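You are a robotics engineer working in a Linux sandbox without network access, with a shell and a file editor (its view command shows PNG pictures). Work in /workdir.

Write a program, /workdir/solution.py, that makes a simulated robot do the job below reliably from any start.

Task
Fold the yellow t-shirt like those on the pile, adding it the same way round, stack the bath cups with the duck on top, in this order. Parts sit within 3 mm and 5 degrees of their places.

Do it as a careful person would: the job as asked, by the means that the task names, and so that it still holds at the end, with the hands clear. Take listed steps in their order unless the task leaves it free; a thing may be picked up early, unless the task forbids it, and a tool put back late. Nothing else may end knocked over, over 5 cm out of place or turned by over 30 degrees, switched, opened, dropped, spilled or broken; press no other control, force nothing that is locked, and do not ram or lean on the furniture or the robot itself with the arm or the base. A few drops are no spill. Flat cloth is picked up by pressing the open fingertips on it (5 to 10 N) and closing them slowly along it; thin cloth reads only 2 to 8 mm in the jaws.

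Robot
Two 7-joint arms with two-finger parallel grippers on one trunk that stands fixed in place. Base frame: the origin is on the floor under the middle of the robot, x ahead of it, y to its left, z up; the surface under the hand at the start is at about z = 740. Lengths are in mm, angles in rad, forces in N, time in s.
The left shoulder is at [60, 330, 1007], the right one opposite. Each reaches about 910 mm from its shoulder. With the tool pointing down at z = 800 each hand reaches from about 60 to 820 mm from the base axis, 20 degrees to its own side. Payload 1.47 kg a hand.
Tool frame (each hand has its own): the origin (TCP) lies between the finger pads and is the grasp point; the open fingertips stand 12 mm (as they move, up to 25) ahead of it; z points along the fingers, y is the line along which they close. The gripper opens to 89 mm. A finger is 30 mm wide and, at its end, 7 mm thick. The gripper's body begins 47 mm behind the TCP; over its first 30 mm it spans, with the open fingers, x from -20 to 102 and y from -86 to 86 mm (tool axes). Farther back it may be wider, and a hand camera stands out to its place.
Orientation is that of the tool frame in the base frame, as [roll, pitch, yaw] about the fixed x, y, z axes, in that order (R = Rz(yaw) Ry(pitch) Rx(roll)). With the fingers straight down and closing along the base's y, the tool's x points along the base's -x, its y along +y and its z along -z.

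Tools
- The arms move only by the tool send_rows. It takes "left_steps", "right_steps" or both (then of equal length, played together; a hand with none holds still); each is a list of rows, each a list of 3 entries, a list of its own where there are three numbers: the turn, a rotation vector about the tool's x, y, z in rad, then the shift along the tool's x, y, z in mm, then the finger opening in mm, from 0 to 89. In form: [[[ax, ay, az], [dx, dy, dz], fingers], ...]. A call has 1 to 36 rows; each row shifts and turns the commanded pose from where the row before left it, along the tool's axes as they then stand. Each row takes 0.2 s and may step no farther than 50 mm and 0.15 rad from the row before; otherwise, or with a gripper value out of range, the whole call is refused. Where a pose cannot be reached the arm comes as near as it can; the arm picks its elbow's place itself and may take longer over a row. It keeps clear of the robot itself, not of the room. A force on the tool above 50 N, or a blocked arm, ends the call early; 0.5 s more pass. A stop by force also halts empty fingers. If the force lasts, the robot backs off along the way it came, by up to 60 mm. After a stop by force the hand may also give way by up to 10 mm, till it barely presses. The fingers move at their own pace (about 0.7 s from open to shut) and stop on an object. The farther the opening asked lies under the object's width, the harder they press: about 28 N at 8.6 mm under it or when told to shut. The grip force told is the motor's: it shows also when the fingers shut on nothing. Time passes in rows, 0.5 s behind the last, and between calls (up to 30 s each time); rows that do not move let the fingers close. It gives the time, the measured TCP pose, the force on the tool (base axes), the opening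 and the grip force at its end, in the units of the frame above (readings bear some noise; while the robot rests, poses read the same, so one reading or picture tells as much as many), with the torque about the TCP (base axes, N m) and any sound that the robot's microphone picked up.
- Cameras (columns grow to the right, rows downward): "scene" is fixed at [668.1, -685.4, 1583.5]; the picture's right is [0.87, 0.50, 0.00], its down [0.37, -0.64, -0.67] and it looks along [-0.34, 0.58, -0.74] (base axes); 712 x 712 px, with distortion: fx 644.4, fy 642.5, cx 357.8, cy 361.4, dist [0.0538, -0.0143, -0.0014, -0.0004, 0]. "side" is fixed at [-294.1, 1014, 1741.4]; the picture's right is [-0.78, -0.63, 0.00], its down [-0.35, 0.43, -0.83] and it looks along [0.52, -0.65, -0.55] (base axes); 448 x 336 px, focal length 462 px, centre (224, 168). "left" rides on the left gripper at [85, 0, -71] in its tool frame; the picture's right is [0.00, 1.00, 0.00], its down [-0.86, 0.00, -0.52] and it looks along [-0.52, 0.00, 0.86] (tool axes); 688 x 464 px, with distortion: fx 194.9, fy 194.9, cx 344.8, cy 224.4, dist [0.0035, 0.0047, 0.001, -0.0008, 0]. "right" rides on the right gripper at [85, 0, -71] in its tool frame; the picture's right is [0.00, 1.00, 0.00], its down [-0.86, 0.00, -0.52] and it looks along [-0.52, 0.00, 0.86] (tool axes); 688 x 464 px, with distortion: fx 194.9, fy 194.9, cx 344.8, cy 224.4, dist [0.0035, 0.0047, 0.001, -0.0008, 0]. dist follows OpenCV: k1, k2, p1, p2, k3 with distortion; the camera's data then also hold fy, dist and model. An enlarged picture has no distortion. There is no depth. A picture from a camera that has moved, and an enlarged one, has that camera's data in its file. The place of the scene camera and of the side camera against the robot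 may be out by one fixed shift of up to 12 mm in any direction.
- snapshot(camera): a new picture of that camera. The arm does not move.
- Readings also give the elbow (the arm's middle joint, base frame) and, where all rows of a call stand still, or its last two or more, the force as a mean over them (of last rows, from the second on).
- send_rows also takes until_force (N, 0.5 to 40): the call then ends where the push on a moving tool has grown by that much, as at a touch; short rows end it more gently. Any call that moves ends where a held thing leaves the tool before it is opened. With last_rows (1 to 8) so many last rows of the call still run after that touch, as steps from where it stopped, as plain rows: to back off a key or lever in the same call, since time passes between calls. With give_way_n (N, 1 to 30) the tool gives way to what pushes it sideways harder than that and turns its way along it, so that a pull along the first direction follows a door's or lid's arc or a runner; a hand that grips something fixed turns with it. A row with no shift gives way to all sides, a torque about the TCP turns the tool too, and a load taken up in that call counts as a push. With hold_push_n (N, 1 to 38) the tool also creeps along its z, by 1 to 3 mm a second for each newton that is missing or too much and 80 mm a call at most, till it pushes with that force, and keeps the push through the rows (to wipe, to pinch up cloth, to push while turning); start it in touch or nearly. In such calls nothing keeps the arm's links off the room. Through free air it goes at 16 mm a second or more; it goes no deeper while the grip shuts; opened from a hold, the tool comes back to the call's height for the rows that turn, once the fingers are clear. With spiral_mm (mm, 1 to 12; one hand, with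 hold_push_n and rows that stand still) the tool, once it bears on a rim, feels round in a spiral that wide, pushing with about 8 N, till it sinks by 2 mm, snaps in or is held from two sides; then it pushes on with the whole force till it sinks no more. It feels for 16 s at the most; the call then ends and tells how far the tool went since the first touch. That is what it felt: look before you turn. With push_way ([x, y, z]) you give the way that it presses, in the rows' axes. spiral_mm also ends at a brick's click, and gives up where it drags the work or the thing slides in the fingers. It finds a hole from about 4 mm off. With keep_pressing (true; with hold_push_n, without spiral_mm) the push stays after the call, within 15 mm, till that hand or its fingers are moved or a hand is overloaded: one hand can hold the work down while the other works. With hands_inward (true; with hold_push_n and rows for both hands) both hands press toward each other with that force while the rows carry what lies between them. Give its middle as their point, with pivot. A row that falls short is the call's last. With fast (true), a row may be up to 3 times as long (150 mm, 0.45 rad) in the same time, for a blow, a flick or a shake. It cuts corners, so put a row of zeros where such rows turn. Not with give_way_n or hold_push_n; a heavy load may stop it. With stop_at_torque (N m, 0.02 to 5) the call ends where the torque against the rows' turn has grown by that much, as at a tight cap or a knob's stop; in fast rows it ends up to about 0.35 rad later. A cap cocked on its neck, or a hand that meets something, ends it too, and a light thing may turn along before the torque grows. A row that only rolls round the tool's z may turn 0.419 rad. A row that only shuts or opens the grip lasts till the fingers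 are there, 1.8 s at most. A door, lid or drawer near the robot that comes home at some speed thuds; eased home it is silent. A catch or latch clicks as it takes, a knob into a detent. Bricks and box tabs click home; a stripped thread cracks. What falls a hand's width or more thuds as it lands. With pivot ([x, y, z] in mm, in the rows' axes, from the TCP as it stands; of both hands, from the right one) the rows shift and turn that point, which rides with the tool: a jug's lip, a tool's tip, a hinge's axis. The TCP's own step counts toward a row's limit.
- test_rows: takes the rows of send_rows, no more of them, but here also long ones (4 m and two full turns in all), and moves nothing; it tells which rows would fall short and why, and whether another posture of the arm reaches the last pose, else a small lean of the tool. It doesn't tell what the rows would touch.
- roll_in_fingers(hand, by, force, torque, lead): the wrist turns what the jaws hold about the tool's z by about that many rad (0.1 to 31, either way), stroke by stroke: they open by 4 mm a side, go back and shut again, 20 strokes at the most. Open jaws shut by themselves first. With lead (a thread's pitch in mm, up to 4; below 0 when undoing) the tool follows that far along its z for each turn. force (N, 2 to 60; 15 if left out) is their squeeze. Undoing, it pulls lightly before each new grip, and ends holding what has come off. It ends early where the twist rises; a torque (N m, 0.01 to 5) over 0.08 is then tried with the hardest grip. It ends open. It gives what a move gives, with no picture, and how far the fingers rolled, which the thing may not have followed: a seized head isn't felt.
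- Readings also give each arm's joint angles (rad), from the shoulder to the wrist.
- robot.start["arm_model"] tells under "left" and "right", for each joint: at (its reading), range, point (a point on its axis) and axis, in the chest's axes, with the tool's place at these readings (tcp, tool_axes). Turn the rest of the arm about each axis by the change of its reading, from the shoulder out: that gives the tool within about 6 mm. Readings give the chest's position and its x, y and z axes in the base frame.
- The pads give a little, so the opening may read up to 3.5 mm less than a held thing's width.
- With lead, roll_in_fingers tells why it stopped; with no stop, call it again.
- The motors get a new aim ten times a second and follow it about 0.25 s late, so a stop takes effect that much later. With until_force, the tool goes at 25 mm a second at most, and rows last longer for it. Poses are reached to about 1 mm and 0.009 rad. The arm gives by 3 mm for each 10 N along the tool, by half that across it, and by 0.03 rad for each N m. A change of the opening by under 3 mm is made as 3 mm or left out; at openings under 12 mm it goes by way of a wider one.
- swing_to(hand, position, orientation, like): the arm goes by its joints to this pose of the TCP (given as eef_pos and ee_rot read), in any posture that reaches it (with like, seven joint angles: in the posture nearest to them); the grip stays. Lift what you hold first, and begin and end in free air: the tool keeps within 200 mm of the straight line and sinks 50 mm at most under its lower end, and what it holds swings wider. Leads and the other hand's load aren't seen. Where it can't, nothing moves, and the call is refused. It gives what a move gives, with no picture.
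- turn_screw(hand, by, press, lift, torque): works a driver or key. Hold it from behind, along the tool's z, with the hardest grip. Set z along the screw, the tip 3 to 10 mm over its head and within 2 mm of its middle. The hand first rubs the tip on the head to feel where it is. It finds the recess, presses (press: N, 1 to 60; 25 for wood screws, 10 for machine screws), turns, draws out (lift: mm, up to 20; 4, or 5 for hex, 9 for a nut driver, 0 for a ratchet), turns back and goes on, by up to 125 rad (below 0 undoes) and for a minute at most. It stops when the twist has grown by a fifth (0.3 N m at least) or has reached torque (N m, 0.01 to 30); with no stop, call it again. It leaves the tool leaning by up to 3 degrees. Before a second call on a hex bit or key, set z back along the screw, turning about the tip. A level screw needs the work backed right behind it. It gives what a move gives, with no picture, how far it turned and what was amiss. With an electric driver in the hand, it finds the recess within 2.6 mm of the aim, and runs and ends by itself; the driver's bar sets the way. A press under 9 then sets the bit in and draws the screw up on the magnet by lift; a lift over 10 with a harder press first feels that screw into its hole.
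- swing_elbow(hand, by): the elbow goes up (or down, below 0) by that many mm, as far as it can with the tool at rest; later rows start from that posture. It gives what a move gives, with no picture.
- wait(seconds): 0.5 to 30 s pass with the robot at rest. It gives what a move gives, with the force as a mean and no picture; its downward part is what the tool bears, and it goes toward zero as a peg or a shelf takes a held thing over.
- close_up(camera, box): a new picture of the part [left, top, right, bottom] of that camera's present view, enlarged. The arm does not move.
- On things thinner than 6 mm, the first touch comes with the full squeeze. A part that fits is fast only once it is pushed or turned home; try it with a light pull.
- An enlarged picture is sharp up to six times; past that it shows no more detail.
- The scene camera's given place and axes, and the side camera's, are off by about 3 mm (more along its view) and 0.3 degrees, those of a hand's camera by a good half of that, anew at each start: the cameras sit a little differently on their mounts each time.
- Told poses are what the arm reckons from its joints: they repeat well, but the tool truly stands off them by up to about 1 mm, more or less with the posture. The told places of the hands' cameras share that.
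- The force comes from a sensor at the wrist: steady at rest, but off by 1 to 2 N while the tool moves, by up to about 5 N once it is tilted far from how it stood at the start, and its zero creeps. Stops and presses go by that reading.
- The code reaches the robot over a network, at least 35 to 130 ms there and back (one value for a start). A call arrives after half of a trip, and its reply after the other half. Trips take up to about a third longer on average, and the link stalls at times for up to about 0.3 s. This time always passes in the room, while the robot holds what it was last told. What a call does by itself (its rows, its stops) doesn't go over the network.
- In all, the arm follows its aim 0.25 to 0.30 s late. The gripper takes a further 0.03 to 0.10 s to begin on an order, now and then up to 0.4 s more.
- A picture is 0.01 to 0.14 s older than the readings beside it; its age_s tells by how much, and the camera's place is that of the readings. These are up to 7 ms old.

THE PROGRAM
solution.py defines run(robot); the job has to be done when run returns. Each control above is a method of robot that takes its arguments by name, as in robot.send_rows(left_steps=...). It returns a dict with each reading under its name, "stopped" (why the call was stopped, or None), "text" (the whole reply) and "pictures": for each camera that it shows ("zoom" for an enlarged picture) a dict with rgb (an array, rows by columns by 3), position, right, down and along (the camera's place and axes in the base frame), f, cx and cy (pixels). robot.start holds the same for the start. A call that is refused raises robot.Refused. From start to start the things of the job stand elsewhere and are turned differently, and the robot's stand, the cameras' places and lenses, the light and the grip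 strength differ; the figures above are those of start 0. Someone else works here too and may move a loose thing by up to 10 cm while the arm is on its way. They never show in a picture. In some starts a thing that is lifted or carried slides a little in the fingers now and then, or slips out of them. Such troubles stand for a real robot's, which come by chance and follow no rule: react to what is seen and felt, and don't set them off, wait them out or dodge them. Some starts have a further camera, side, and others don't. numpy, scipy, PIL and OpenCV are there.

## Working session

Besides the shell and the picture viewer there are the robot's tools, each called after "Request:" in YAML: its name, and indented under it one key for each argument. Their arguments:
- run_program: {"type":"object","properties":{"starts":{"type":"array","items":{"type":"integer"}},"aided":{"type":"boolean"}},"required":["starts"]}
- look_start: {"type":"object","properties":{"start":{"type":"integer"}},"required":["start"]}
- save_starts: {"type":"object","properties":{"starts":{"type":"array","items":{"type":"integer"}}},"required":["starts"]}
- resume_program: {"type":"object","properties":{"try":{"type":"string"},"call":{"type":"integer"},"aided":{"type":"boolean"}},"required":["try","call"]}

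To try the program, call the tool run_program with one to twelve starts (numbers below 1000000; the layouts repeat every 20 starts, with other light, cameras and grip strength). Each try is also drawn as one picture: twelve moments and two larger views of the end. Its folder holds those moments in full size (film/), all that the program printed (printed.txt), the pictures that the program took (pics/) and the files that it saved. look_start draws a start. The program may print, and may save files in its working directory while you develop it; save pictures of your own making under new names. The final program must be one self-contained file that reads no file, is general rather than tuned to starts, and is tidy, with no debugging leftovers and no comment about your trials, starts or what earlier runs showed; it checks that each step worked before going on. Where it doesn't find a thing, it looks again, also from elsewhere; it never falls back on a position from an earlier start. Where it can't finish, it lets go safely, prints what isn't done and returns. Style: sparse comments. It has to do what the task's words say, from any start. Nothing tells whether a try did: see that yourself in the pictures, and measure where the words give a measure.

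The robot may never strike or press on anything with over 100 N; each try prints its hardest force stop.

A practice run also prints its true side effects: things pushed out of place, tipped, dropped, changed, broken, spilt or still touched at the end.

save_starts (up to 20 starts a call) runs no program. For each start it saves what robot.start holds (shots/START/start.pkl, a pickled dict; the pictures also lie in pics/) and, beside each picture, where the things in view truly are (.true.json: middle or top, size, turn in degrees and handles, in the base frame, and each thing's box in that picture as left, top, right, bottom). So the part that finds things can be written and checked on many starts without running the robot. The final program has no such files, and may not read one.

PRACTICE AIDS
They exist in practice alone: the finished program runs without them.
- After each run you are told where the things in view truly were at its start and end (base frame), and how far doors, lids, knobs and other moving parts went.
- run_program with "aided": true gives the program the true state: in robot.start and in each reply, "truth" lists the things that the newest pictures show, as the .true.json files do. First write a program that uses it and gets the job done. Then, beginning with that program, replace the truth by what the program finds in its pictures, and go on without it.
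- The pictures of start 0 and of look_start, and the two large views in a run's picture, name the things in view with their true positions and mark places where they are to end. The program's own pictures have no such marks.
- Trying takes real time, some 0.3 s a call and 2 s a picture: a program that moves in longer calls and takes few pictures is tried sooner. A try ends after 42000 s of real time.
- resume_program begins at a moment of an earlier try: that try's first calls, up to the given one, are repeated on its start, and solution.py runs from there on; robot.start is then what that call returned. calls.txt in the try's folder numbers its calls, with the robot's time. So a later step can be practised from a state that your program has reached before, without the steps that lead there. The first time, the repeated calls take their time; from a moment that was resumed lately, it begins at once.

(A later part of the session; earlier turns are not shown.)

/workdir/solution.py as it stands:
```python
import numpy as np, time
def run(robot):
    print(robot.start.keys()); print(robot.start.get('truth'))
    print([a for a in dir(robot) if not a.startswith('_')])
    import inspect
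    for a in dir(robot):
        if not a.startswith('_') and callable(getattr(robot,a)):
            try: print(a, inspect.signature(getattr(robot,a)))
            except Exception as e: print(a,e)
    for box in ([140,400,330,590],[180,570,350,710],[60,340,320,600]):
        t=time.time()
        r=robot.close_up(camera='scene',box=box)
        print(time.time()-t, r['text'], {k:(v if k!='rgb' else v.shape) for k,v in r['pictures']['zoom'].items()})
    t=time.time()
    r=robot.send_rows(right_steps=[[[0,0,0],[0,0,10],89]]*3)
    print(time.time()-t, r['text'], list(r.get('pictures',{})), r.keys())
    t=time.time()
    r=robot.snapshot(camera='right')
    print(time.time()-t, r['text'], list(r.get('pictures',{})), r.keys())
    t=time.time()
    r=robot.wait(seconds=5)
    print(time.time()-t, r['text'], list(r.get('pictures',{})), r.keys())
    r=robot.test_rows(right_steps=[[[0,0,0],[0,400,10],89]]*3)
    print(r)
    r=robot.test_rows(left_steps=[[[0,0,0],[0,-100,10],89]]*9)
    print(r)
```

```bash
cd /workdir; ls runs runs/*; ls runs/002_start7/pics runs/002_start7/film; cat runs/002_start7/calls.txt; python3 - <<'E'
s=open('runs/002_start7/printed.txt').read()
for l in s.split('\n'):
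    print(l[:420])
E
```

```text
runs:
002_start7

runs/002_start7:
calls.txt
film
film.png
pics
printed.txt
solution.py
runs/002_start7/film:
00_0s.png
01_0s.png
02_0s.png
03_7s.png
04_7s.png
05_7s.png
06_7s.png
07_7s.png
08_7s.png
09_7s.png
10_7s.png
11_7s.png

runs/002_start7/pics:
000_left.json
000_left.png
000_right.json
000_right.png
000_scene.json
000_scene.png
000_side.json
000_side.png
001_zoom.json
001_zoom.png
002_zoom.json
002_zoom.png
003_zoom.json
003_zoom.png
005_right.json
005_right.png
1 0.1 s close_up
2 0.2 s close_up
3 0.2 s close_up
4 1.5 s send_rows
5 1.5 s snapshot
6 7.1 s wait
7 7.1 s test_rows
8 7.2 s test_rows
dict_keys(['stopped', 'text', 't', 'left_eef_pos', 'left_ee_rot', 'left_wrist_force', 'left_moment', 'left_opening', 'left_grasp_force', 'left_joint angles', 'left_elbow', 'right_eef_pos', 'right_ee_rot', 'right_wrist_force', 'right_moment', 'right_opening', 'right_grasp_force', 'right_joint angles', 'right_elbow', 'chest position', 'chest axes', 'truth', 'pictures', 'arm_model'])
[{'name': 'yellow t-shirt', 'centre': [416.0, -413.0, 762.0], 'corners': [[353.0, -323.0, 749.0], [381.0, -489.0, 755.0], [485.0, -462.0, 759.0], [489.0, -333.0, 744.0]], 'top_z': 808.0, 'own_corners': [[443.0, -366.0, 742.0], [473.0, -426.0, 742.0], [445.0, -461.0, 741.0], [350.0, -335.0, 741.0]], 'lies_open': 0.28, 'neck': [423.0, -442.0, 770.0]}, {'name': 'orange bath cup', 'centre': [362.0, 230.0, 756.0], 'size':
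['Refused', 'start']
Refused no signature found for builtin type <class '__main__.Refused'>
0.6634604930877686 3.74 times; it has an f, cx and cy of its own {'position': array([ 814.5,  854.7, 1678.5]), 'right': array([-0.8847,  0.4661,  0.    ]), 'down': array([ 0.2924,  0.555 , -0.7788]), 'along': array([-0.363 , -0.689 , -0.6273]), 'f': 3562.9, 'cx': 814.5, 'cy': -145.0, 'age_s': 0.079, 'rgb': (712, 712, 3)}
0.5268042087554932 4.20 times; it has an f, cx and cy of its own {'position': array([ 814.5,  854.7, 1678.5]), 'right': array([-0.8847,  0.4661,  0.    ]), 'down': array([ 0.2924,  0.555 , -0.7788]), 'along': array([-0.363 , -0.689 , -0.6273]), 'f': 3999.8, 'cx': 744.3, 'cy': -802.1, 'age_s': 0.093, 'rgb': (712, 712, 3)}
0.514840841293335 2.74 times; it has an f, cx and cy of its own {'position': array([ 814.5,  854.7, 1678.5]), 'right': array([-0.8847,  0.4661,  0.    ]), 'down': array([ 0.2924,  0.555 , -0.7788]), 'along': array([-0.363 , -0.689 , -0.6273]), 'f': 2603.4, 'cx': 812.5, 'cy': 58.8, 'age_s': 0.106, 'rgb': (712, 712, 3)}
0.6307425498962402 t: 1.5
left_eef_pos: [446.0, 122.2, 1015.7]
left_ee_rot: [3.14, 0.0, 3.14]
left_wrist_force: [-0.1, -0.1, 0.0]
left_moment: [0.01, -0.01, 0.0]
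left_opening: 88.8
left_grasp_force: 0.1
left_joint angles: [0.901, -0.14, -0.382, 2.042, -0.058, 1.232, -2.602]
left_elbow: [80.0, 336.1, 1304.1]
right_eef_pos: [355.3, -164.3, 1067.9]
right_ee_rot: [3.142, 0.002, -3.141]
right_wrist_force: [-0.1, -0.2, 0.1]
right_moment: [0.04, -0.01, 0.01]
right_opening: 88.8
right_grasp_force: 0.1
right_joint angles: [1.103, -0.545, -0.445, 2.197, -0.227, 1.445, -2.398]
right_elbow: [29.9, -439.0, 1281.9]
right joints allow a turn about the tool's z of: [6.283, -1.745]
chest position: [-0.0, 0.0, 1006.9]
chest axes: [[1.0, 0.0, 0.0], [0.0, 1.0, 0.0], [0.0, 0.0, 1.0]] [] dict_keys(['stopped', 'text', 't', 'left_eef_pos', 'left_ee_rot', 'left_wrist_force', 'left_moment', 'left_opening', 'left_grasp_force', 'left_joint angles', 'left_elbow', 'right_eef_pos', 'right_ee_rot', 'right_wrist_force', 'right_moment', 'right_opening', 'right_grasp_force', 'right_joint angles', 'right_elbow', "right joints allow a turn about the
0.47143077850341797 taken ['right'] dict_keys(['stopped', 'text', 'taken', 'truth', 'pictures'])
2.495789051055908 t: 7.1
left_eef_pos: [446.1, 122.3, 1015.7]
left_ee_rot: [3.14, 0.0, 3.14]
left_wrist_force: [-0.2, 0.0, 0.1]
left_mean force: [-0.03, -0.01, 0.0]
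left_moment: [0.0, -0.02, 0.0]
left_opening: 88.8
left_grasp_force: 0.1
left_joint angles: [0.901, -0.14, -0.382, 2.042, -0.058, 1.232, -2.602]
left_elbow: [80.0, 336.1, 1304.1]
right_eef_pos: [355.2, -164.3, 1068.0]
right_ee_rot: [3.142, 0.002, -3.141]
right_wrist_force: [-0.1, -0.1, 0.2]
right_mean force: [-0.05, -0.16, 0.11]
right_moment: [0.02, -0.01, 0.01]
right_opening: 88.8
right_grasp_force: 0.0
right_joint angles: [1.103, -0.545, -0.445, 2.197, -0.227, 1.445, -2.398]
right_elbow: [29.9, -439.0, 1281.9]
chest position: [-0.0, 0.0, 1006.9]
chest axes: [[1.0, 0.0, 0.0], [0.0, 1.0, 0.0], [0.0, 0.0, 1.0]] [] dict_keys(['stopped', 'text', 't', 'left_eef_pos', 'left_ee_rot', 'left_wrist_force', 'left_mean force', 'left_moment', 'left_opening', 'left_grasp_force', 'left_joint angles', 'left_elbow', 'right_eef_pos', 'right_ee_rot', 'right_wrist_force', 'right_mean force', 'right_moment', 'right_opening', 'right_grasp_force', 'right_joint angles', 'right_elbow
{'stopped': None, 'text': 'right hand would fall short: row 1, 2, 3 (row 1: the arm would meet the other arm; short by 167.0 mm and 0.0 rad; no clear posture reaches the last pose from here)', 'right hand would fall short': 'row 1, 2, 3 (row 1: the arm would meet the other arm; short by 167.0 mm and 0.0 rad; no clear posture reaches the last pose from here)', 'truth': [{'name': 'yellow t-shirt', 'centre': [416.0, -41
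{'stopped': None, 'text': 'left hand would fall short: row 3, 4, 5, 6, 7, 8, 9 (row 3: the arm would meet the other arm; short by 56.0 mm and 0.0 rad; no clear posture reaches the last pose from here)', 'left hand would fall short': 'row 3, 4, 5, 6, 7, 8, 9 (row 3: the arm would meet the other arm; short by 56.0 mm and 0.0 rad; no clear posture reaches the last pose from here)', 'truth': [{'name': 'yellow t-shirt', '
```

View /workdir/runs/002_start7/film.png

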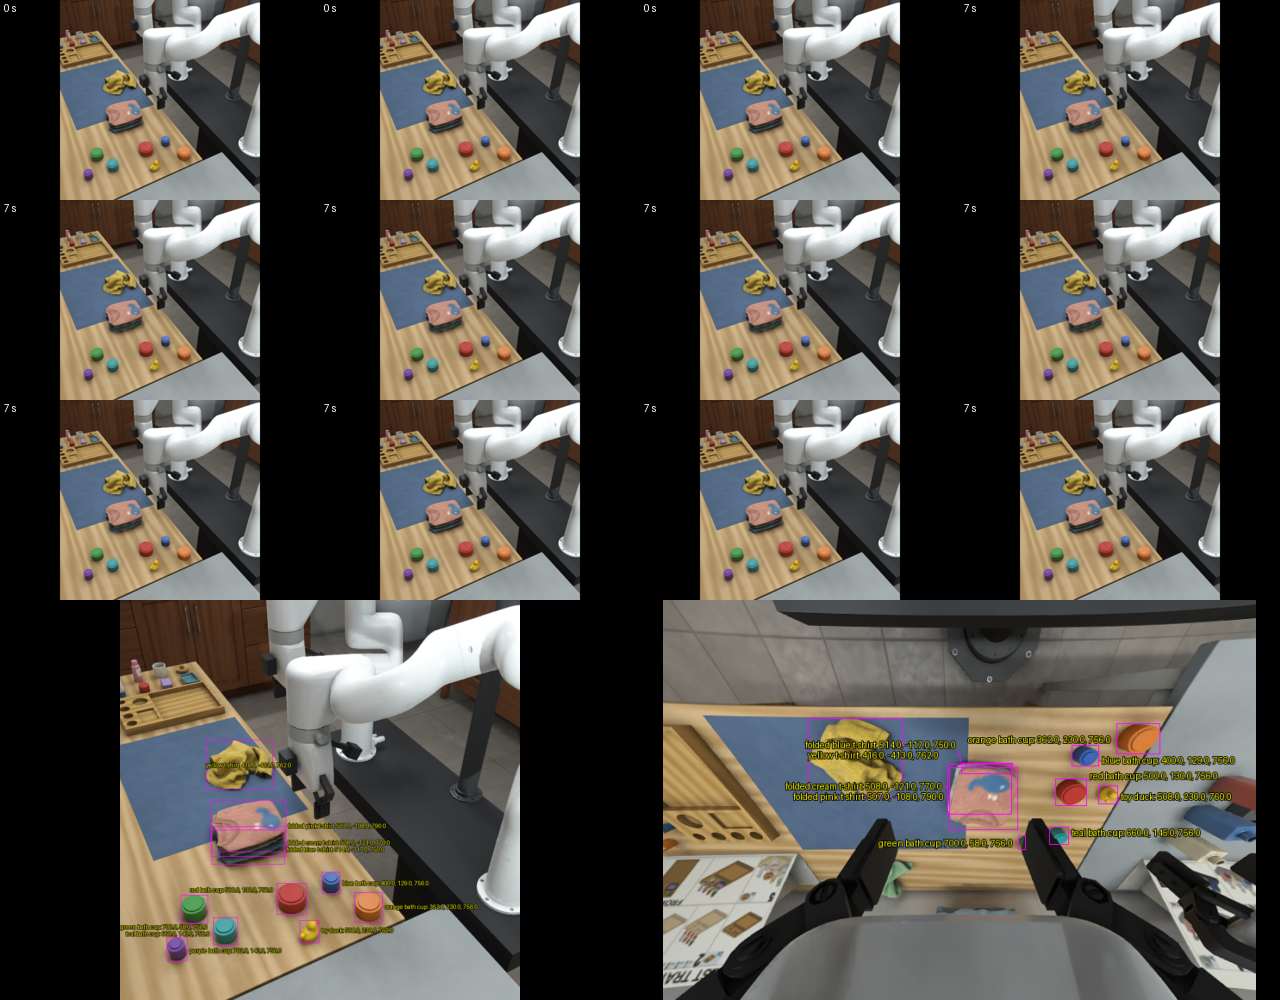

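```bash
cd /workdir; python3 -c "
import cv2,numpy as np
ims=[cv2.imread(f'runs/002_start7/pics/00{i}_zoom.png') for i in (1,2,3)]
cv2.imwrite('v/a.jpg',np.hstack(ims))
"
```

```text
(no output)
```

View /workdir/v/a.jpg

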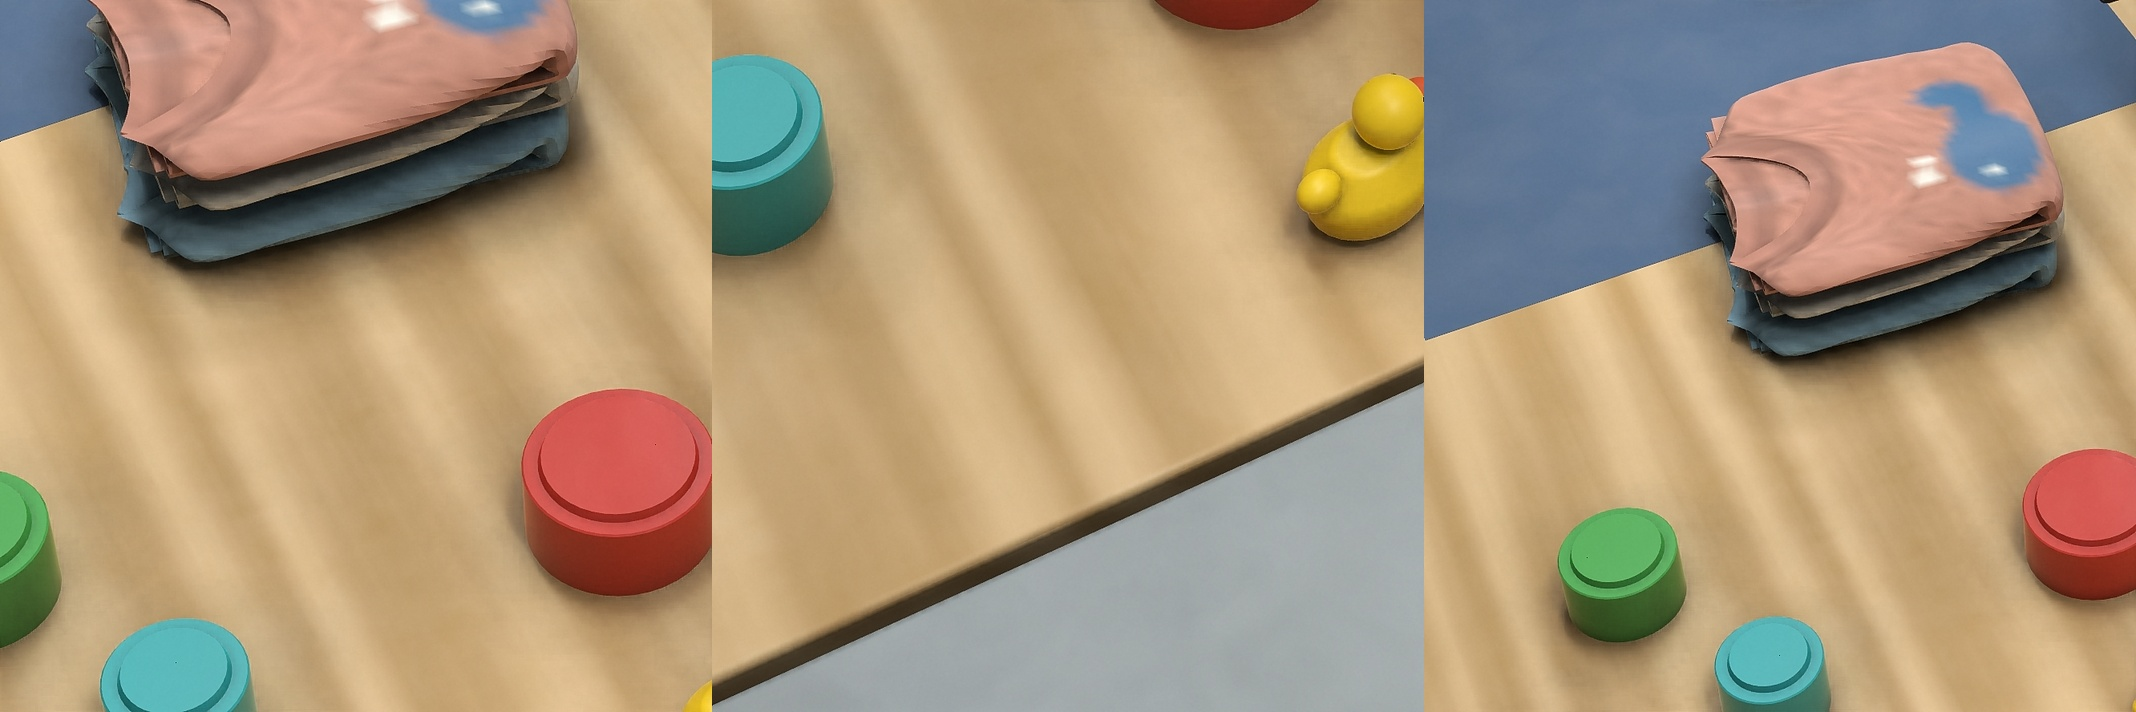

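```bash
cd /workdir; mkdir -p src; cat > src/base.py <<'E'
import math

import cv2
import numpy as np
from scipy import ndimage
from scipy.spatial.transform import Rotation

HANDS = ("left", "right")
TABLE = 740.0
UP = np.array([0.0, 0.0, 1.0])


def unit(v):
    v = np.asarray(v, float)
    return v / max(np.linalg.norm(v), 1e-9)


def at(xy, z):
    return np.array([xy[0], xy[1], z], float)


def heading(a):
    return np.array([math.cos(a), math.sin(a)])


def bearing(v):
    return math.atan2(v[1], v[0])


def wrap(a, period=2 * math.pi):
    return (a + period / 2) % period - period / 2


def turn(v):
    return Rotation.from_rotvec(v).as_matrix()


def rotvec(R):
    return Rotation.from_matrix(R).as_rotvec()


def down(yaw=0.0, lean=0.0, toward=0.0):
    """Fingers down, turned by yaw, then leaning so that they point toward a bearing."""
    R = turn(UP * yaw) @ np.diag([-1.0, 1.0, -1.0])
    return turn(lean * at(heading(toward - math.pi / 2), 0)) @ R


class View:
    """A picture with its camera."""

    def __init__(self, pic):
        self.rgb = np.asarray(pic["rgb"])
        self.origin = np.array(pic["position"], float)
        self.axes = np.array([unit(pic[k]) for k in ("right", "down", "along")])
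        self.K = np.array([[pic["f"], 0, pic["cx"]], [0, pic.get("fy", pic["f"]), pic["cy"]], [0, 0, 1.0]])
        self.dist = np.array(pic.get("dist", np.zeros(5)), float)

    def pixels(self, points):
        c = (np.asarray(points, float) - self.origin) @ self.axes.T
        z = np.maximum(c[..., 2], 1e-3)
        x, y = np.clip(c[..., 0] / z, -3, 3), np.clip(c[..., 1] / z, -3, 3)
        k1, k2, p1, p2, k3 = self.dist
        r2 = x * x + y * y
        g = 1 + r2 * (k1 + r2 * (k2 + r2 * k3))
        u = x * g + 2 * p1 * x * y + p2 * (r2 + 2 * x * x)
        v = y * g + p1 * (r2 + 2 * y * y) + 2 * p2 * x * y
        return np.stack([self.K[0, 0] * u + self.K[0, 2], self.K[1, 1] * v + self.K[1, 2]], -1)

    def rays(self, pixels):
        n = cv2.undistortPoints(np.asarray(pixels, float).reshape(-1, 1, 2), self.K, self.dist)[:, 0]
        return np.c_[n, np.ones(len(n))] @ self.axes

    def on_level(self, pixels, z):
        d = self.rays(pixels)
        return self.origin + d * ((z - self.origin[2]) / d[:, 2:])

    def sample(self, points, image=None):
        uv = self.pixels(points).astype(np.float32)
        return cv2.remap(self.rgb if image is None else image, uv[..., 0], uv[..., 1], cv2.INTER_LINEAR)
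E
cat > src/arms.py <<'E'


class Arms:
    """Keeps the latest readings and turns poses into rows."""

    def __init__(self, robot):
        self.robot = robot
        self.state = dict(robot.start)
        self.jaws = {h: (0.0 if self.state[h + "_grasp_force"] > 5 else float(min(89, self.state[h + "_opening"])))
                     for h in HANDS}

    def note(self, reply):
        self.state.update(reply)
        return reply

    def pos(self, hand):
        return np.array(self.state[hand + "_eef_pos"], float)

    def rot(self, hand):
        return Rotation.from_euler("xyz", self.state[hand + "_ee_rot"]).as_matrix()

    def joints(self, hand):
        return np.array(self.state[hand + "_joint angles"], float)

    def force(self, hand):
        return np.array(self.state[hand + "_wrist_force"], float)

    def opening(self, hand):
        return float(self.state[hand + "_opening"])

    def play(self, tracks, **options):
        """tracks: for each hand a list of (position, rotation, opening), one for each row."""
        count = max(len(t) for t in tracks.values())
        rows = {}
        for hand, track in tracks.items():
            p, R = self.pos(hand), self.rot(hand)
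            rows[hand] = []
            for q, S, gap in list(track) + [track[-1]] * (count - len(track)):
                rows[hand].append([rotvec(R.T @ S).tolist(), (R.T @ (q - p)).tolist(), float(gap)])
                p, R = q, S
            self.jaws[hand] = track[-1][2]
        for i in range(0, count, 36):
            reply = self.note(self.robot.send_rows(**{h + "_steps": r[i:i + 36] for h, r in rows.items()}, **options))
            if reply["stopped"]:
                break
        return reply

    def move(self, *legs, speed=45.0, spin=0.14, **options):
        """Each leg maps hands to (position, rotation, opening); None keeps a value."""
        hands = [h for h in HANDS if any(h in leg for leg in legs)]
        now = {h: (self.pos(h), self.rot(h), self.jaws[h]) for h in hands}
        tracks = {h: [] for h in hands}
        for leg in legs:
            goal = {}
            for h in hands:
                given = tuple(leg.get(h, ())) + (None,) * 3
                goal[h] = tuple(old if new is None else new for old, new in zip(now[h], given))
            count = leg.get("rows", 1)
            for h in hands:
                far = np.linalg.norm(goal[h][0] - now[h][0]) / leg.get("speed", speed)
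                count = max(count, math.ceil(far), math.ceil(np.linalg.norm(rotvec(now[h][1].T @ goal[h][1])) / spin))
            for h in hands:
                (p, R, a), (q, S, b) = now[h], goal[h]
                w = rotvec(R.T @ S)
                for s in np.arange(1, count + 1) / count:
                    tracks[h].append((p + s * (np.asarray(q, float) - p), R @ turn(s * w), a + s * (b - a)))
                now[h] = tracks[h][-1]
        return self.play(tracks, **options)

    def go(self, hand, p=None, R=None, gap=None, **options):
        return self.move({hand: (p, R, gap)}, **options)

    def swing(self, hand, p, R, **options):
        rpy = Rotation.from_matrix(R).as_euler("xyz").tolist()
        return self.note(self.robot.swing_to(hand=hand, position=list(map(float, p)), orientation=rpy, **options))

    def wait(self, seconds):
        return self.note(self.robot.wait(seconds=seconds))

    def look(self, camera, box=None):
        if box is None:
            return View(self.note(self.robot.snapshot(camera=camera))["pictures"][camera])
        return View(self.note(self.robot.close_up(camera=camera, box=[int(v) for v in box]))["pictures"]["zoom"])
E
cat > src/dbg.py <<'E'


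import time
np.set_printoptions(precision=1, suppress=True, linewidth=200)
T0 = time.time()


def tell(A, tag=""):
    s = A.state
    out = f"[{time.time()-T0:.0f}|{s['t']:.0f}] {tag}"
    for h in HANDS:
        out += f" {h[0].upper()}{A.pos(h).round().astype(int)} o{A.opening(h):.1f} f{A.force(h)}"
    if s.get("stopped"):
        out += " STOP " + str(s["stopped"])
    print(out, flush=True)


def shirt_truth(A):
    for t in A.state.get("truth", []):
        if t["name"].startswith("yellow"):
            return t
E
cat > mk.sh <<'E'
#!/bin/bash
# mk.sh part... -> solution.py
cd /workdir; : > solution.py
for p in "$@"; do cat src/$p.py >> solution.py; done
python3 -m py_compile solution.py
E
chmod +x mk.sh
cat > tools.py <<'E'
import sys,json,glob,os,pickle
exec(open('/workdir/src/base.py').read())
np.set_printoptions(precision=1, suppress=True, linewidth=200)
def load(png):
    d=json.load(open(png[:-4]+'.json')); d['rgb']=cv2.imread(png)[...,::-1].copy(); return View(d)
def ortho(v,x0,x1,y0,y1,z=740,s=1.0,grid=True):
    # picture: up = +x, left = +y
    xs=np.arange(x1,x0,-s); ys=np.arange(y1,y0,-s)
    P=np.stack(np.broadcast_arrays(xs[:,None],ys[None],z),-1)
    im=v.sample(P).copy()
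    if grid:
        for x in range(int(np.ceil(x0/100))*100,int(x1),100):
            for y in range(int(np.ceil(y0/100))*100,int(y1),100):
                c=(int((y1-y)/s),int((x1-x)/s)); cv2.drawMarker(im,c,(255,255,255),cv2.MARKER_CROSS,7,1)
        for x in range(int(np.ceil(x0/100))*100,int(x1),100): cv2.putText(im,str(x),(0,int((x1-x)/s)),0,0.4,(255,0,0))
        for y in range(int(np.ceil(y0/100))*100,int(y1),100): cv2.putText(im,str(y),(int((y1-y)/s)-12,10),0,0.4,(255,0,0))
    return im
def sheet(ims,out='v/a.jpg',cols=3,w=520,labels=None):
    ims=[cv2.resize(i,(w,int(i.shape[0]*w/i.shape[1])),interpolation=cv2.INTER_AREA) for i in ims]
    if labels:
        for i,l in zip(ims,labels): cv2.putText(i,str(l),(3,14),0,0.5,(255,255,255),3);cv2.putText(i,str(l),(3,14),0,0.5,(0,0,0),1)
    rows=[]
    for k in range(0,len(ims),cols):
        r=ims[k:k+cols]; h=max(i.shape[0] for i in r)
        r=[np.pad(i,((0,h-i.shape[0]),(0,0),(0,0))) for i in r]
        r+= [np.zeros_like(r[0])]*(cols-len(r)); rows.append(np.hstack(r))
    cv2.imwrite('/workdir/'+out,np.vstack(rows)[...,::-1],[cv2.IMWRITE_JPEG_QUALITY,88])
def last(k=-1): return sorted(glob.glob('/workdir/runs/*'))[k]
def pics(run=None,pat='*'): return [p for p in sorted(glob.glob((run or last())+f'/pics/{pat}.png')) if not os.path.basename(p).startswith('000')]
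if __name__=='__main__':
    # tools.py run pattern cols width
    a=sys.argv[1:]+[None]*4
    run=last() if a[0] in (None,'-') else glob.glob(f'/workdir/runs/{a[0]}*')[0]
    ps=pics(run,a[1] or '*')
    sheet([load(p).rgb for p in ps],cols=int(a[2] or 4),w=int(a[3] or 400),labels=[os.path.basename(p)[:-4] for p in ps])
E
python3 - <<'E'
from tools import *
ims=[]
for i,c in ((8,'scene'),(2,'scene'),(0,'right'),(13,'scene')):
    v=load(f'shots/{i}/pics/000_{c}.png'); ims.append(ortho(v,200,1100,-1000,400,s=1.75))
sheet(ims,cols=2,w=800)
E
```

```text
(no output)
```

View /workdir/v/a.jpg

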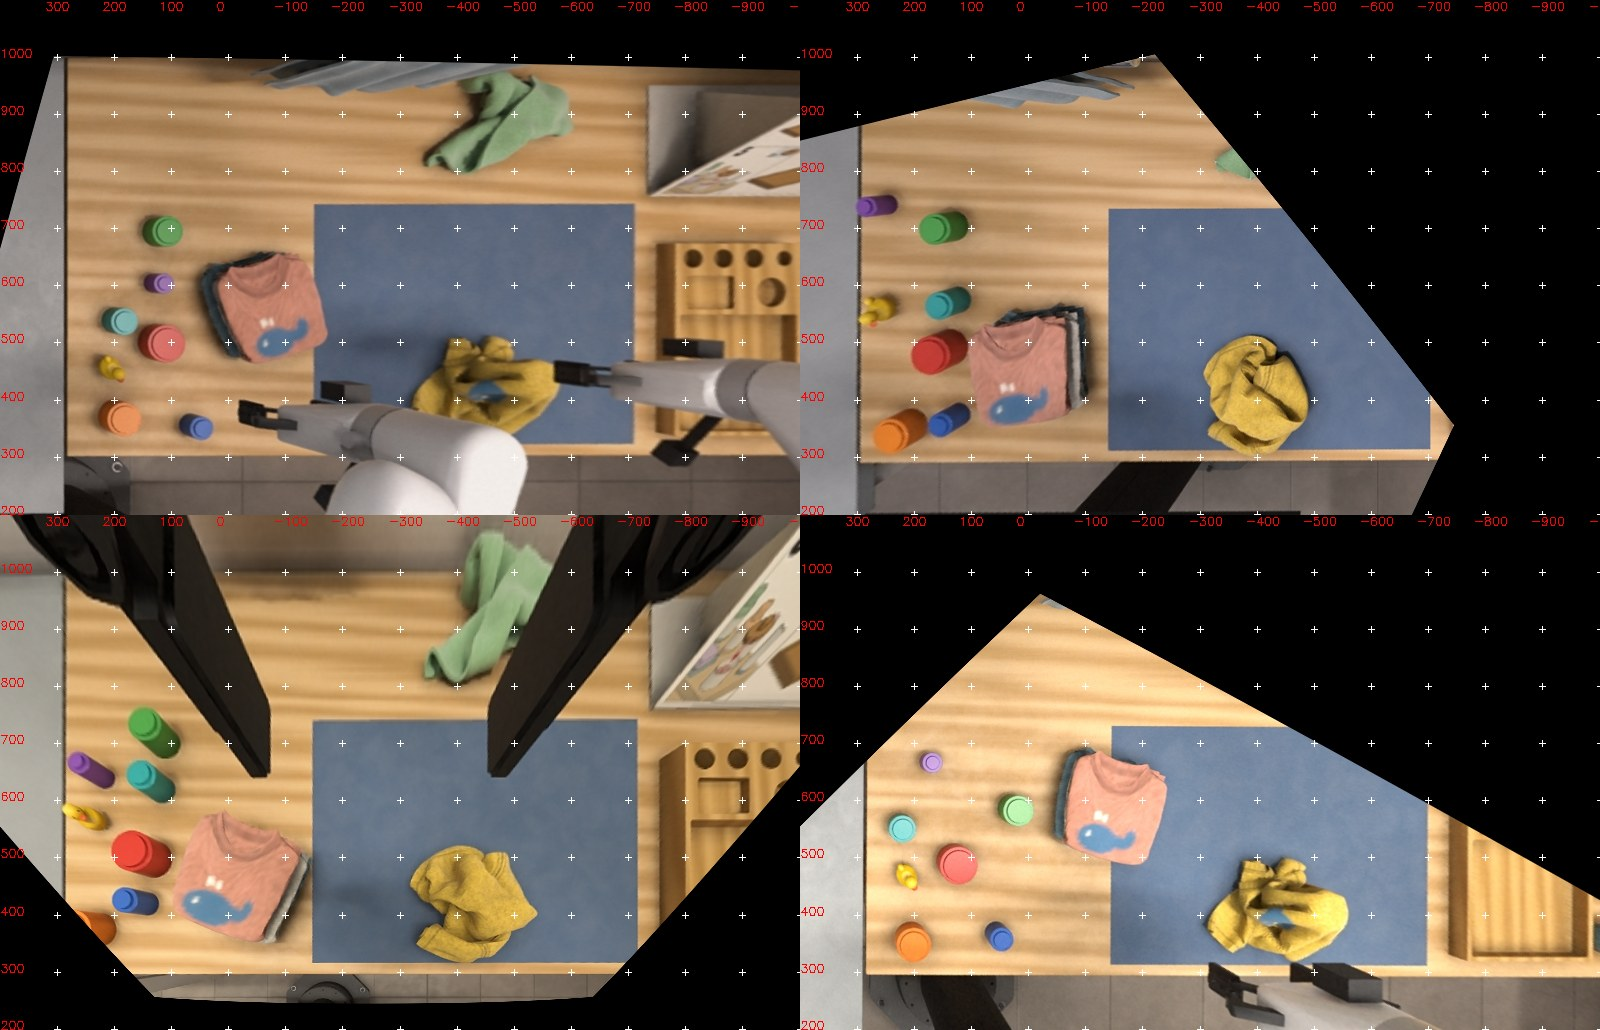

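```bash
cd /workdir; cat > src/e.py <<'E'


def run(robot):
    A = Arms(robot)
    t = shirt_truth(A)
    c = np.array(t["centre"])
    A.move({"right": (at(c, 950), down(), 89), "left": (np.array([400, 50, 1000.]), down(-math.pi/2, 0.5, -math.pi/2), 89)})
    tell(A, "above")
    A.look("right"); A.look("left")
    A.look("right", [200,30,500,260])
    A.go("right", at(c, 790), gap=60)
    tell(A, "down")
    A.go("right", at(c, 745), until_force=5)
    tell(A, "touch")
    A.move({"right": (None, None, 0), "rows": 6})
    tell(A, "shut")
    A.look("right")
    A.go("right", np.array([480, -420, 1150.]), speed=30)
    tell(A, "up")
    A.wait(1)
    tell(A, "up"); print(shirt_truth(A), A.state["right_mean force"])
    A.look("left"); A.look("scene"); A.look("right")
    print(shirt_truth(A))
    A.move({"right": (np.array([480, -270, 1000.]),)}, {"right": (np.array([480, -600, 770.]),)}, speed=25)
    tell(A, "laid")
    A.move({"right": (None, None, 60), "rows": 3}, {"right": (np.array([480, -600, 900.]),)}, {"right": (np.array([520, -420, 1000.]), None, 89)})
    tell(A, "off")
    A.look("right"); A.look("scene"); A.look("right", [160,20,530,270])
    print(shirt_truth(A))
E
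./mk.sh base arms dbg e
```

```text
(no output)
```

Request:
run_program:
  starts: [2]
  aided: true

```text
start 2: the program ran to its end; ended at 26 s after 18 calls; force stops 0; side effects: none; picture: runs/003_start2/film.png
truly, at the start (base frame, mm): yellow t-shirt middle [416.0, -413.0, 762.0], its own corners (two of the hem, then the upper outer ends) [[443.0, -366.0, 742.0], [473.0, -426.0, 742.0], [445.0, -461.0, 741.0], [350.0, -334.0, 741.0]], the middle of its top edge [423.0, -442.0, 770.0], 28% lying open; orange bath cup middle [366.0, 196.0, 756.0], turned 90.0 degrees; green bath cup middle [710.0, 124.0, 756.0], turned 62.0 degrees; teal bath cup middle [582.0, 116.0, 756.0], turned 69.0 degrees; blue bath cup middle [384.0, 113.0, 756.0], turned 103.0 degrees; purple bath cup middle [748.0, 238.0, 756.0], turned 107.0 degrees; toy duck middle [571.0, 234.0, 760.0], turned -64.0 degrees; red bath cup middle [500.0, 130.0, 756.0], turned 90.0 degrees; folded pink t-shirt middle [483.0, -39.0, 790.0], turned -81.0 degrees; folded cream t-shirt middle [488.0, -41.0, 770.0], turned -80.0 degrees; folded blue t-shirt middle [492.0, -35.0, 750.0], turned -83.0 degrees; red square bottle middle [485.0, 525.0, 792.0], turned -87.0 degrees; blue square bottle middle [575.0, 525.0, 792.0], turned -84.0 degrees
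truly, at the end (base frame, mm): yellow t-shirt middle [488.0, -564.0, 759.0], its own corners (two of the hem, then the upper outer ends) [[490.0, -463.0, 742.0], [521.0, -532.0, 751.0], [534.0, -570.0, 741.0], [407.0, -455.0, 749.0]], the middle of its top edge [499.0, -603.0, 752.0], 28% lying open; orange bath cup middle [366.0, 196.0, 756.0], turned 90.0 degrees; green bath cup middle [710.0, 124.0, 756.0], turned 62.0 degrees; teal bath cup middle [582.0, 116.0, 756.0], turned 69.0 degrees; blue bath cup middle [384.0, 113.0, 756.0], turned 103.0 degrees; purple bath cup middle [748.0, 238.0, 756.0], turned 107.0 degrees; toy duck middle [571.0, 234.0, 760.0], turned -64.0 degrees; folded pink t-shirt middle [483.0, -39.0, 790.0], turned -81.0 degrees; folded cream t-shirt middle [488.0, -41.0, 770.0], turned -80.0 degrees; red bath cup middle [500.0, 130.0, 756.0], turned 90.0 degrees; folded blue t-shirt middle [492.0, -35.0, 750.0], turned -83.0 degrees; green flannel middle [892.0, -464.0, 762.0], its own corners [[977.0, -437.0, 744.0], [895.0, -491.0, 743.0], [961.0, -499.0, 761.0], [804.0, -338.0, 745.0]], 23% lying open
[2|3] above L[ 401   55 1000] o88.9 f[ 0.3 -0.4  0. ] R[ 416 -414  949] o88.9 f[ 0.2 -0.2 -0.1]
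[7|5] down L[ 401   56 1001] o88.9 f[ 0.2 -0.3  0. ] R[ 416 -413  791] o59.5 f[ 0.  -0.2  0.7]
[22|6] touch L[ 401   56 1001] o88.9 f[ 0.4 -0.2  0. ] R[ 417 -413  775] o59.8 f[ 0.1 -0.2  3.7] STOP stopped in row 2 (right hand): the force on the tool changed by as much as was asked; the commanded pose now lies on the row's line, as far along as the tool got
[67|10] shut L[ 401   56 1001] o88.9 f[ 0.2 -0.2  0.1] R[ 417 -414  777] o12.2 f[ 0.2 -0.5  7.8]
[105|13] up L[ 401   56 1001] o88.9 f[ 0.3 -0.3  0.1] R[ 478 -423 1148] o11.9 f[ 0.3 -0.2 -0.5]
[121|15] up L[ 401   56 1001] o88.9 f[ 0.3 -0.1  0.1] R[ 478 -422 1147] o11.9 f[ 0.1  0.  -0.4]
{'name': 'yellow t-shirt', 'centre': [479.0, -420.0, 1094.0], 'corners': [[399.0, -442.0, 1061.0], [478.0, -488.0, 1093.0], [575.0, -396.0, 1065.0], [419.0, -359.0, 1000.0]], 'top_z': 1156.0, 'own_corners': [[480.0, -385.0, 1007.0], [521.0, -418.0, 1062.0], [520.0, -452.0, 1086.0], [418.0, -373.0, 993.0]], 'lies_open': 0.19, 'neck': [490.0, -430.0, 1113.0]} [0.07, -0.01, -0.38]
{'name': 'yellow t-shirt', 'centre': [479.0, -420.0, 1094.0], 'corners': [[402.0, -448.0, 1064.0], [478.0, -488.0, 1093.0], [575.0, -397.0, 1065.0], [422.0, -357.0, 1001.0]], 'top_z': 1156.0, 'own_corners': [[480.0, -385.0, 1007.0], [522.0, -418.0, 1062.0], [520.0, -452.0, 1086.0], [420.0, -371.0, 994.0]], 'lies_open': 0.19, 'neck': [490.0, -430.0, 1113.0]}
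[191|21] laid L[ 400   57 1001] o88.9 f[ 0.3 -0.2  0.1] R[ 486 -595  779] o11.9 f[-2.1  6.3 19.7]
[229|26] off L[ 401   56 1001] o88.9 f[ 0.3 -0.3  0. ] R[ 519 -422  989] o88.9 f[0.1 0.1 0.2]
{'name': 'yellow t-shirt', 'centre': [488.0, -564.0, 759.0], 'corners': [[424.0, -598.0, 757.0], [562.0, -625.0, 761.0], [584.0, -511.0, 749.0], [407.0, -455.0, 749.0]], 'top_z': 803.0, 'own_corners': [[490.0, -463.0, 742.0], [521.0, -532.0, 751.0], [534.0, -570.0, 741.0], [407.0, -455.0, 749.0]], 'lies_open': 0.28, 'neck': [499.0, -603.0, 752.0]}
```

```bash
cd /workdir; cat $(ls -d runs/*|tail -1)/printed.txt; python3 tools.py - '*' 4 500
```

```text
[2|3] above L[ 401   55 1000] o88.9 f[ 0.3 -0.4  0. ] R[ 416 -414  949] o88.9 f[ 0.2 -0.2 -0.1]
[7|5] down L[ 401   56 1001] o88.9 f[ 0.2 -0.3  0. ] R[ 416 -413  791] o59.5 f[ 0.  -0.2  0.7]
[22|6] touch L[ 401   56 1001] o88.9 f[ 0.4 -0.2  0. ] R[ 417 -413  775] o59.8 f[ 0.1 -0.2  3.7] STOP stopped in row 2 (right hand): the force on the tool changed by as much as was asked; the commanded pose now lies on the row's line, as far along as the tool got
[67|10] shut L[ 401   56 1001] o88.9 f[ 0.2 -0.2  0.1] R[ 417 -414  777] o12.2 f[ 0.2 -0.5  7.8]
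[105|13] up L[ 401   56 1001] o88.9 f[ 0.3 -0.3  0.1] R[ 478 -423 1148] o11.9 f[ 0.3 -0.2 -0.5]
[121|15] up L[ 401   56 1001] o88.9 f[ 0.3 -0.1  0.1] R[ 478 -422 1147] o11.9 f[ 0.1  0.  -0.4]
{'name': 'yellow t-shirt', 'centre': [479.0, -420.0, 1094.0], 'corners': [[399.0, -442.0, 1061.0], [478.0, -488.0, 1093.0], [575.0, -396.0, 1065.0], [419.0, -359.0, 1000.0]], 'top_z': 1156.0, 'own_corners': [[480.0, -385.0, 1007.0], [521.0, -418.0, 1062.0], [520.0, -452.0, 1086.0], [418.0, -373.0, 993.0]], 'lies_open': 0.19, 'neck': [490.0, -430.0, 1113.0]} [0.07, -0.01, -0.38]
{'name': 'yellow t-shirt', 'centre': [479.0, -420.0, 1094.0], 'corners': [[402.0, -448.0, 1064.0], [478.0, -488.0, 1093.0], [575.0, -397.0, 1065.0], [422.0, -357.0, 1001.0]], 'top_z': 1156.0, 'own_corners': [[480.0, -385.0, 1007.0], [522.0, -418.0, 1062.0], [520.0, -452.0, 1086.0], [420.0, -371.0, 994.0]], 'lies_open': 0.19, 'neck': [490.0, -430.0, 1113.0]}
[191|21] laid L[ 400   57 1001] o88.9 f[ 0.3 -0.2  0.1] R[ 486 -595  779] o11.9 f[-2.1  6.3 19.7]
[229|26] off L[ 401   56 1001] o88.9 f[ 0.3 -0.3  0. ] R[ 519 -422  989] o88.9 f[0.1 0.1 0.2]
{'name': 'yellow t-shirt', 'centre': [488.0, -564.0, 759.0], 'corners': [[424.0, -598.0, 757.0], [562.0, -625.0, 761.0], [584.0, -511.0, 749.0], [407.0, -455.0, 749.0]], 'top_z': 803.0, 'own_corners': [[490.0, -463.0, 742.0], [521.0, -532.0, 751.0], [534.0, -570.0, 741.0], [407.0, -455.0, 749.0]], 'lies_open': 0.28, 'neck': [499.0, -603.0, 752.0]}
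```

View /workdir/v/a.jpg

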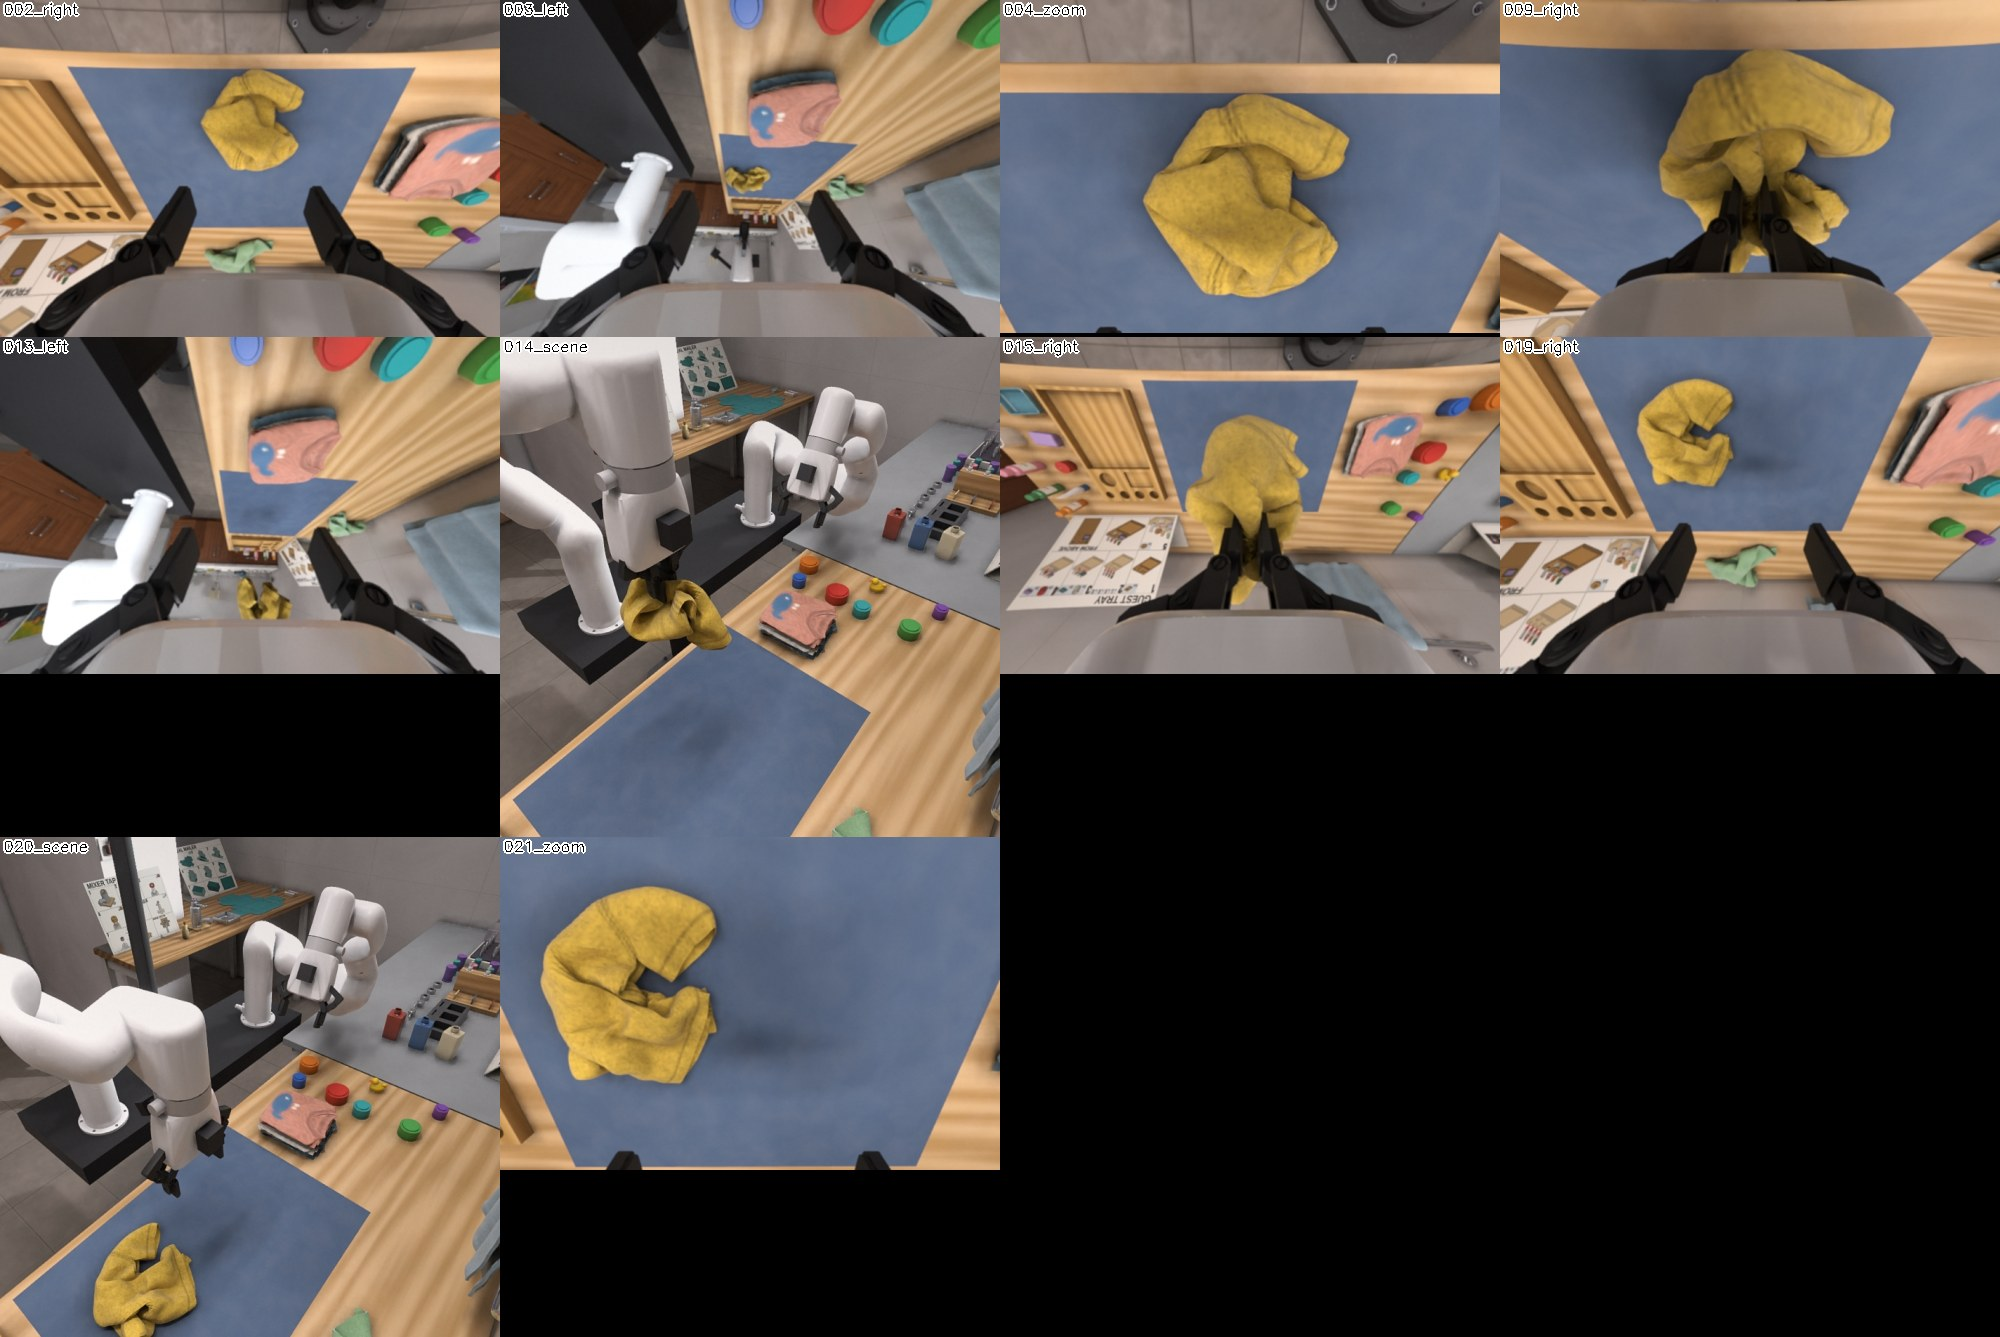

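```bash
cd /workdir; cat > src/e.py <<'E'


def run(robot):
    A = Arms(robot)
    c = np.array([660, -600.])
    A.move({"right": (at(c, 950), down(), 89)}, {"right": (at(c, 790),)})
    for gap in (89, 75, 60, 45, 30, 15, 0):
        A.move({"right": (at(c, 775), down(), gap), "rows": 4})
        A.go("right", at(c, 740), until_force=4, speed=3)
        A.wait(0.5)
        print(gap, A.opening("right"), A.pos("right"), A.state["right_mean force"])
    for lean in (0.4, 0.8, 1.0, 1.2):
      for gap in (0, 40):
        A.go("right", at(c, 800), down(0, lean, math.pi), gap)
        A.go("right", at(c, 730), until_force=4, speed=3)
        A.wait(0.5)
        print("lean", lean, gap, A.pos("right"), A.state["right_mean force"], A.state["right_moment"], A.state["right_ee_rot"])
        A.go("right", A.pos("right") + UP * 40)
    A.go("right", np.array([500, -600, 1000.]), down(), 89)
    tell(A)
    for p in ((400, -300, 800), (400, -400, 800), (550, -300, 800), (650, -300, 800), (400, -400, 1100), (650, -300, 1100), (500,-450,1000)):
        p = np.array(p, float)
        b = bearing(p[:2] - [60, 330])
        for lean in (0, 0.4, 0.8, 1.1, 1.5):
            R = down(b + math.pi, lean, b)
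            try:
                R0 = A.rot("left")
                r = robot.test_rows(left_steps=[[rotvec(R0.T @ R).tolist(), (R0.T @ (p - A.pos("left"))).tolist(), 89]])
                print(p, lean, r["text"])
            except robot.Refused as e:
                print(p, lean, e)
E
./mk.sh base arms dbg e; sed -i 's/^def run(robot):/def run(robot):/' solution.py
```

```text
(no output)
```

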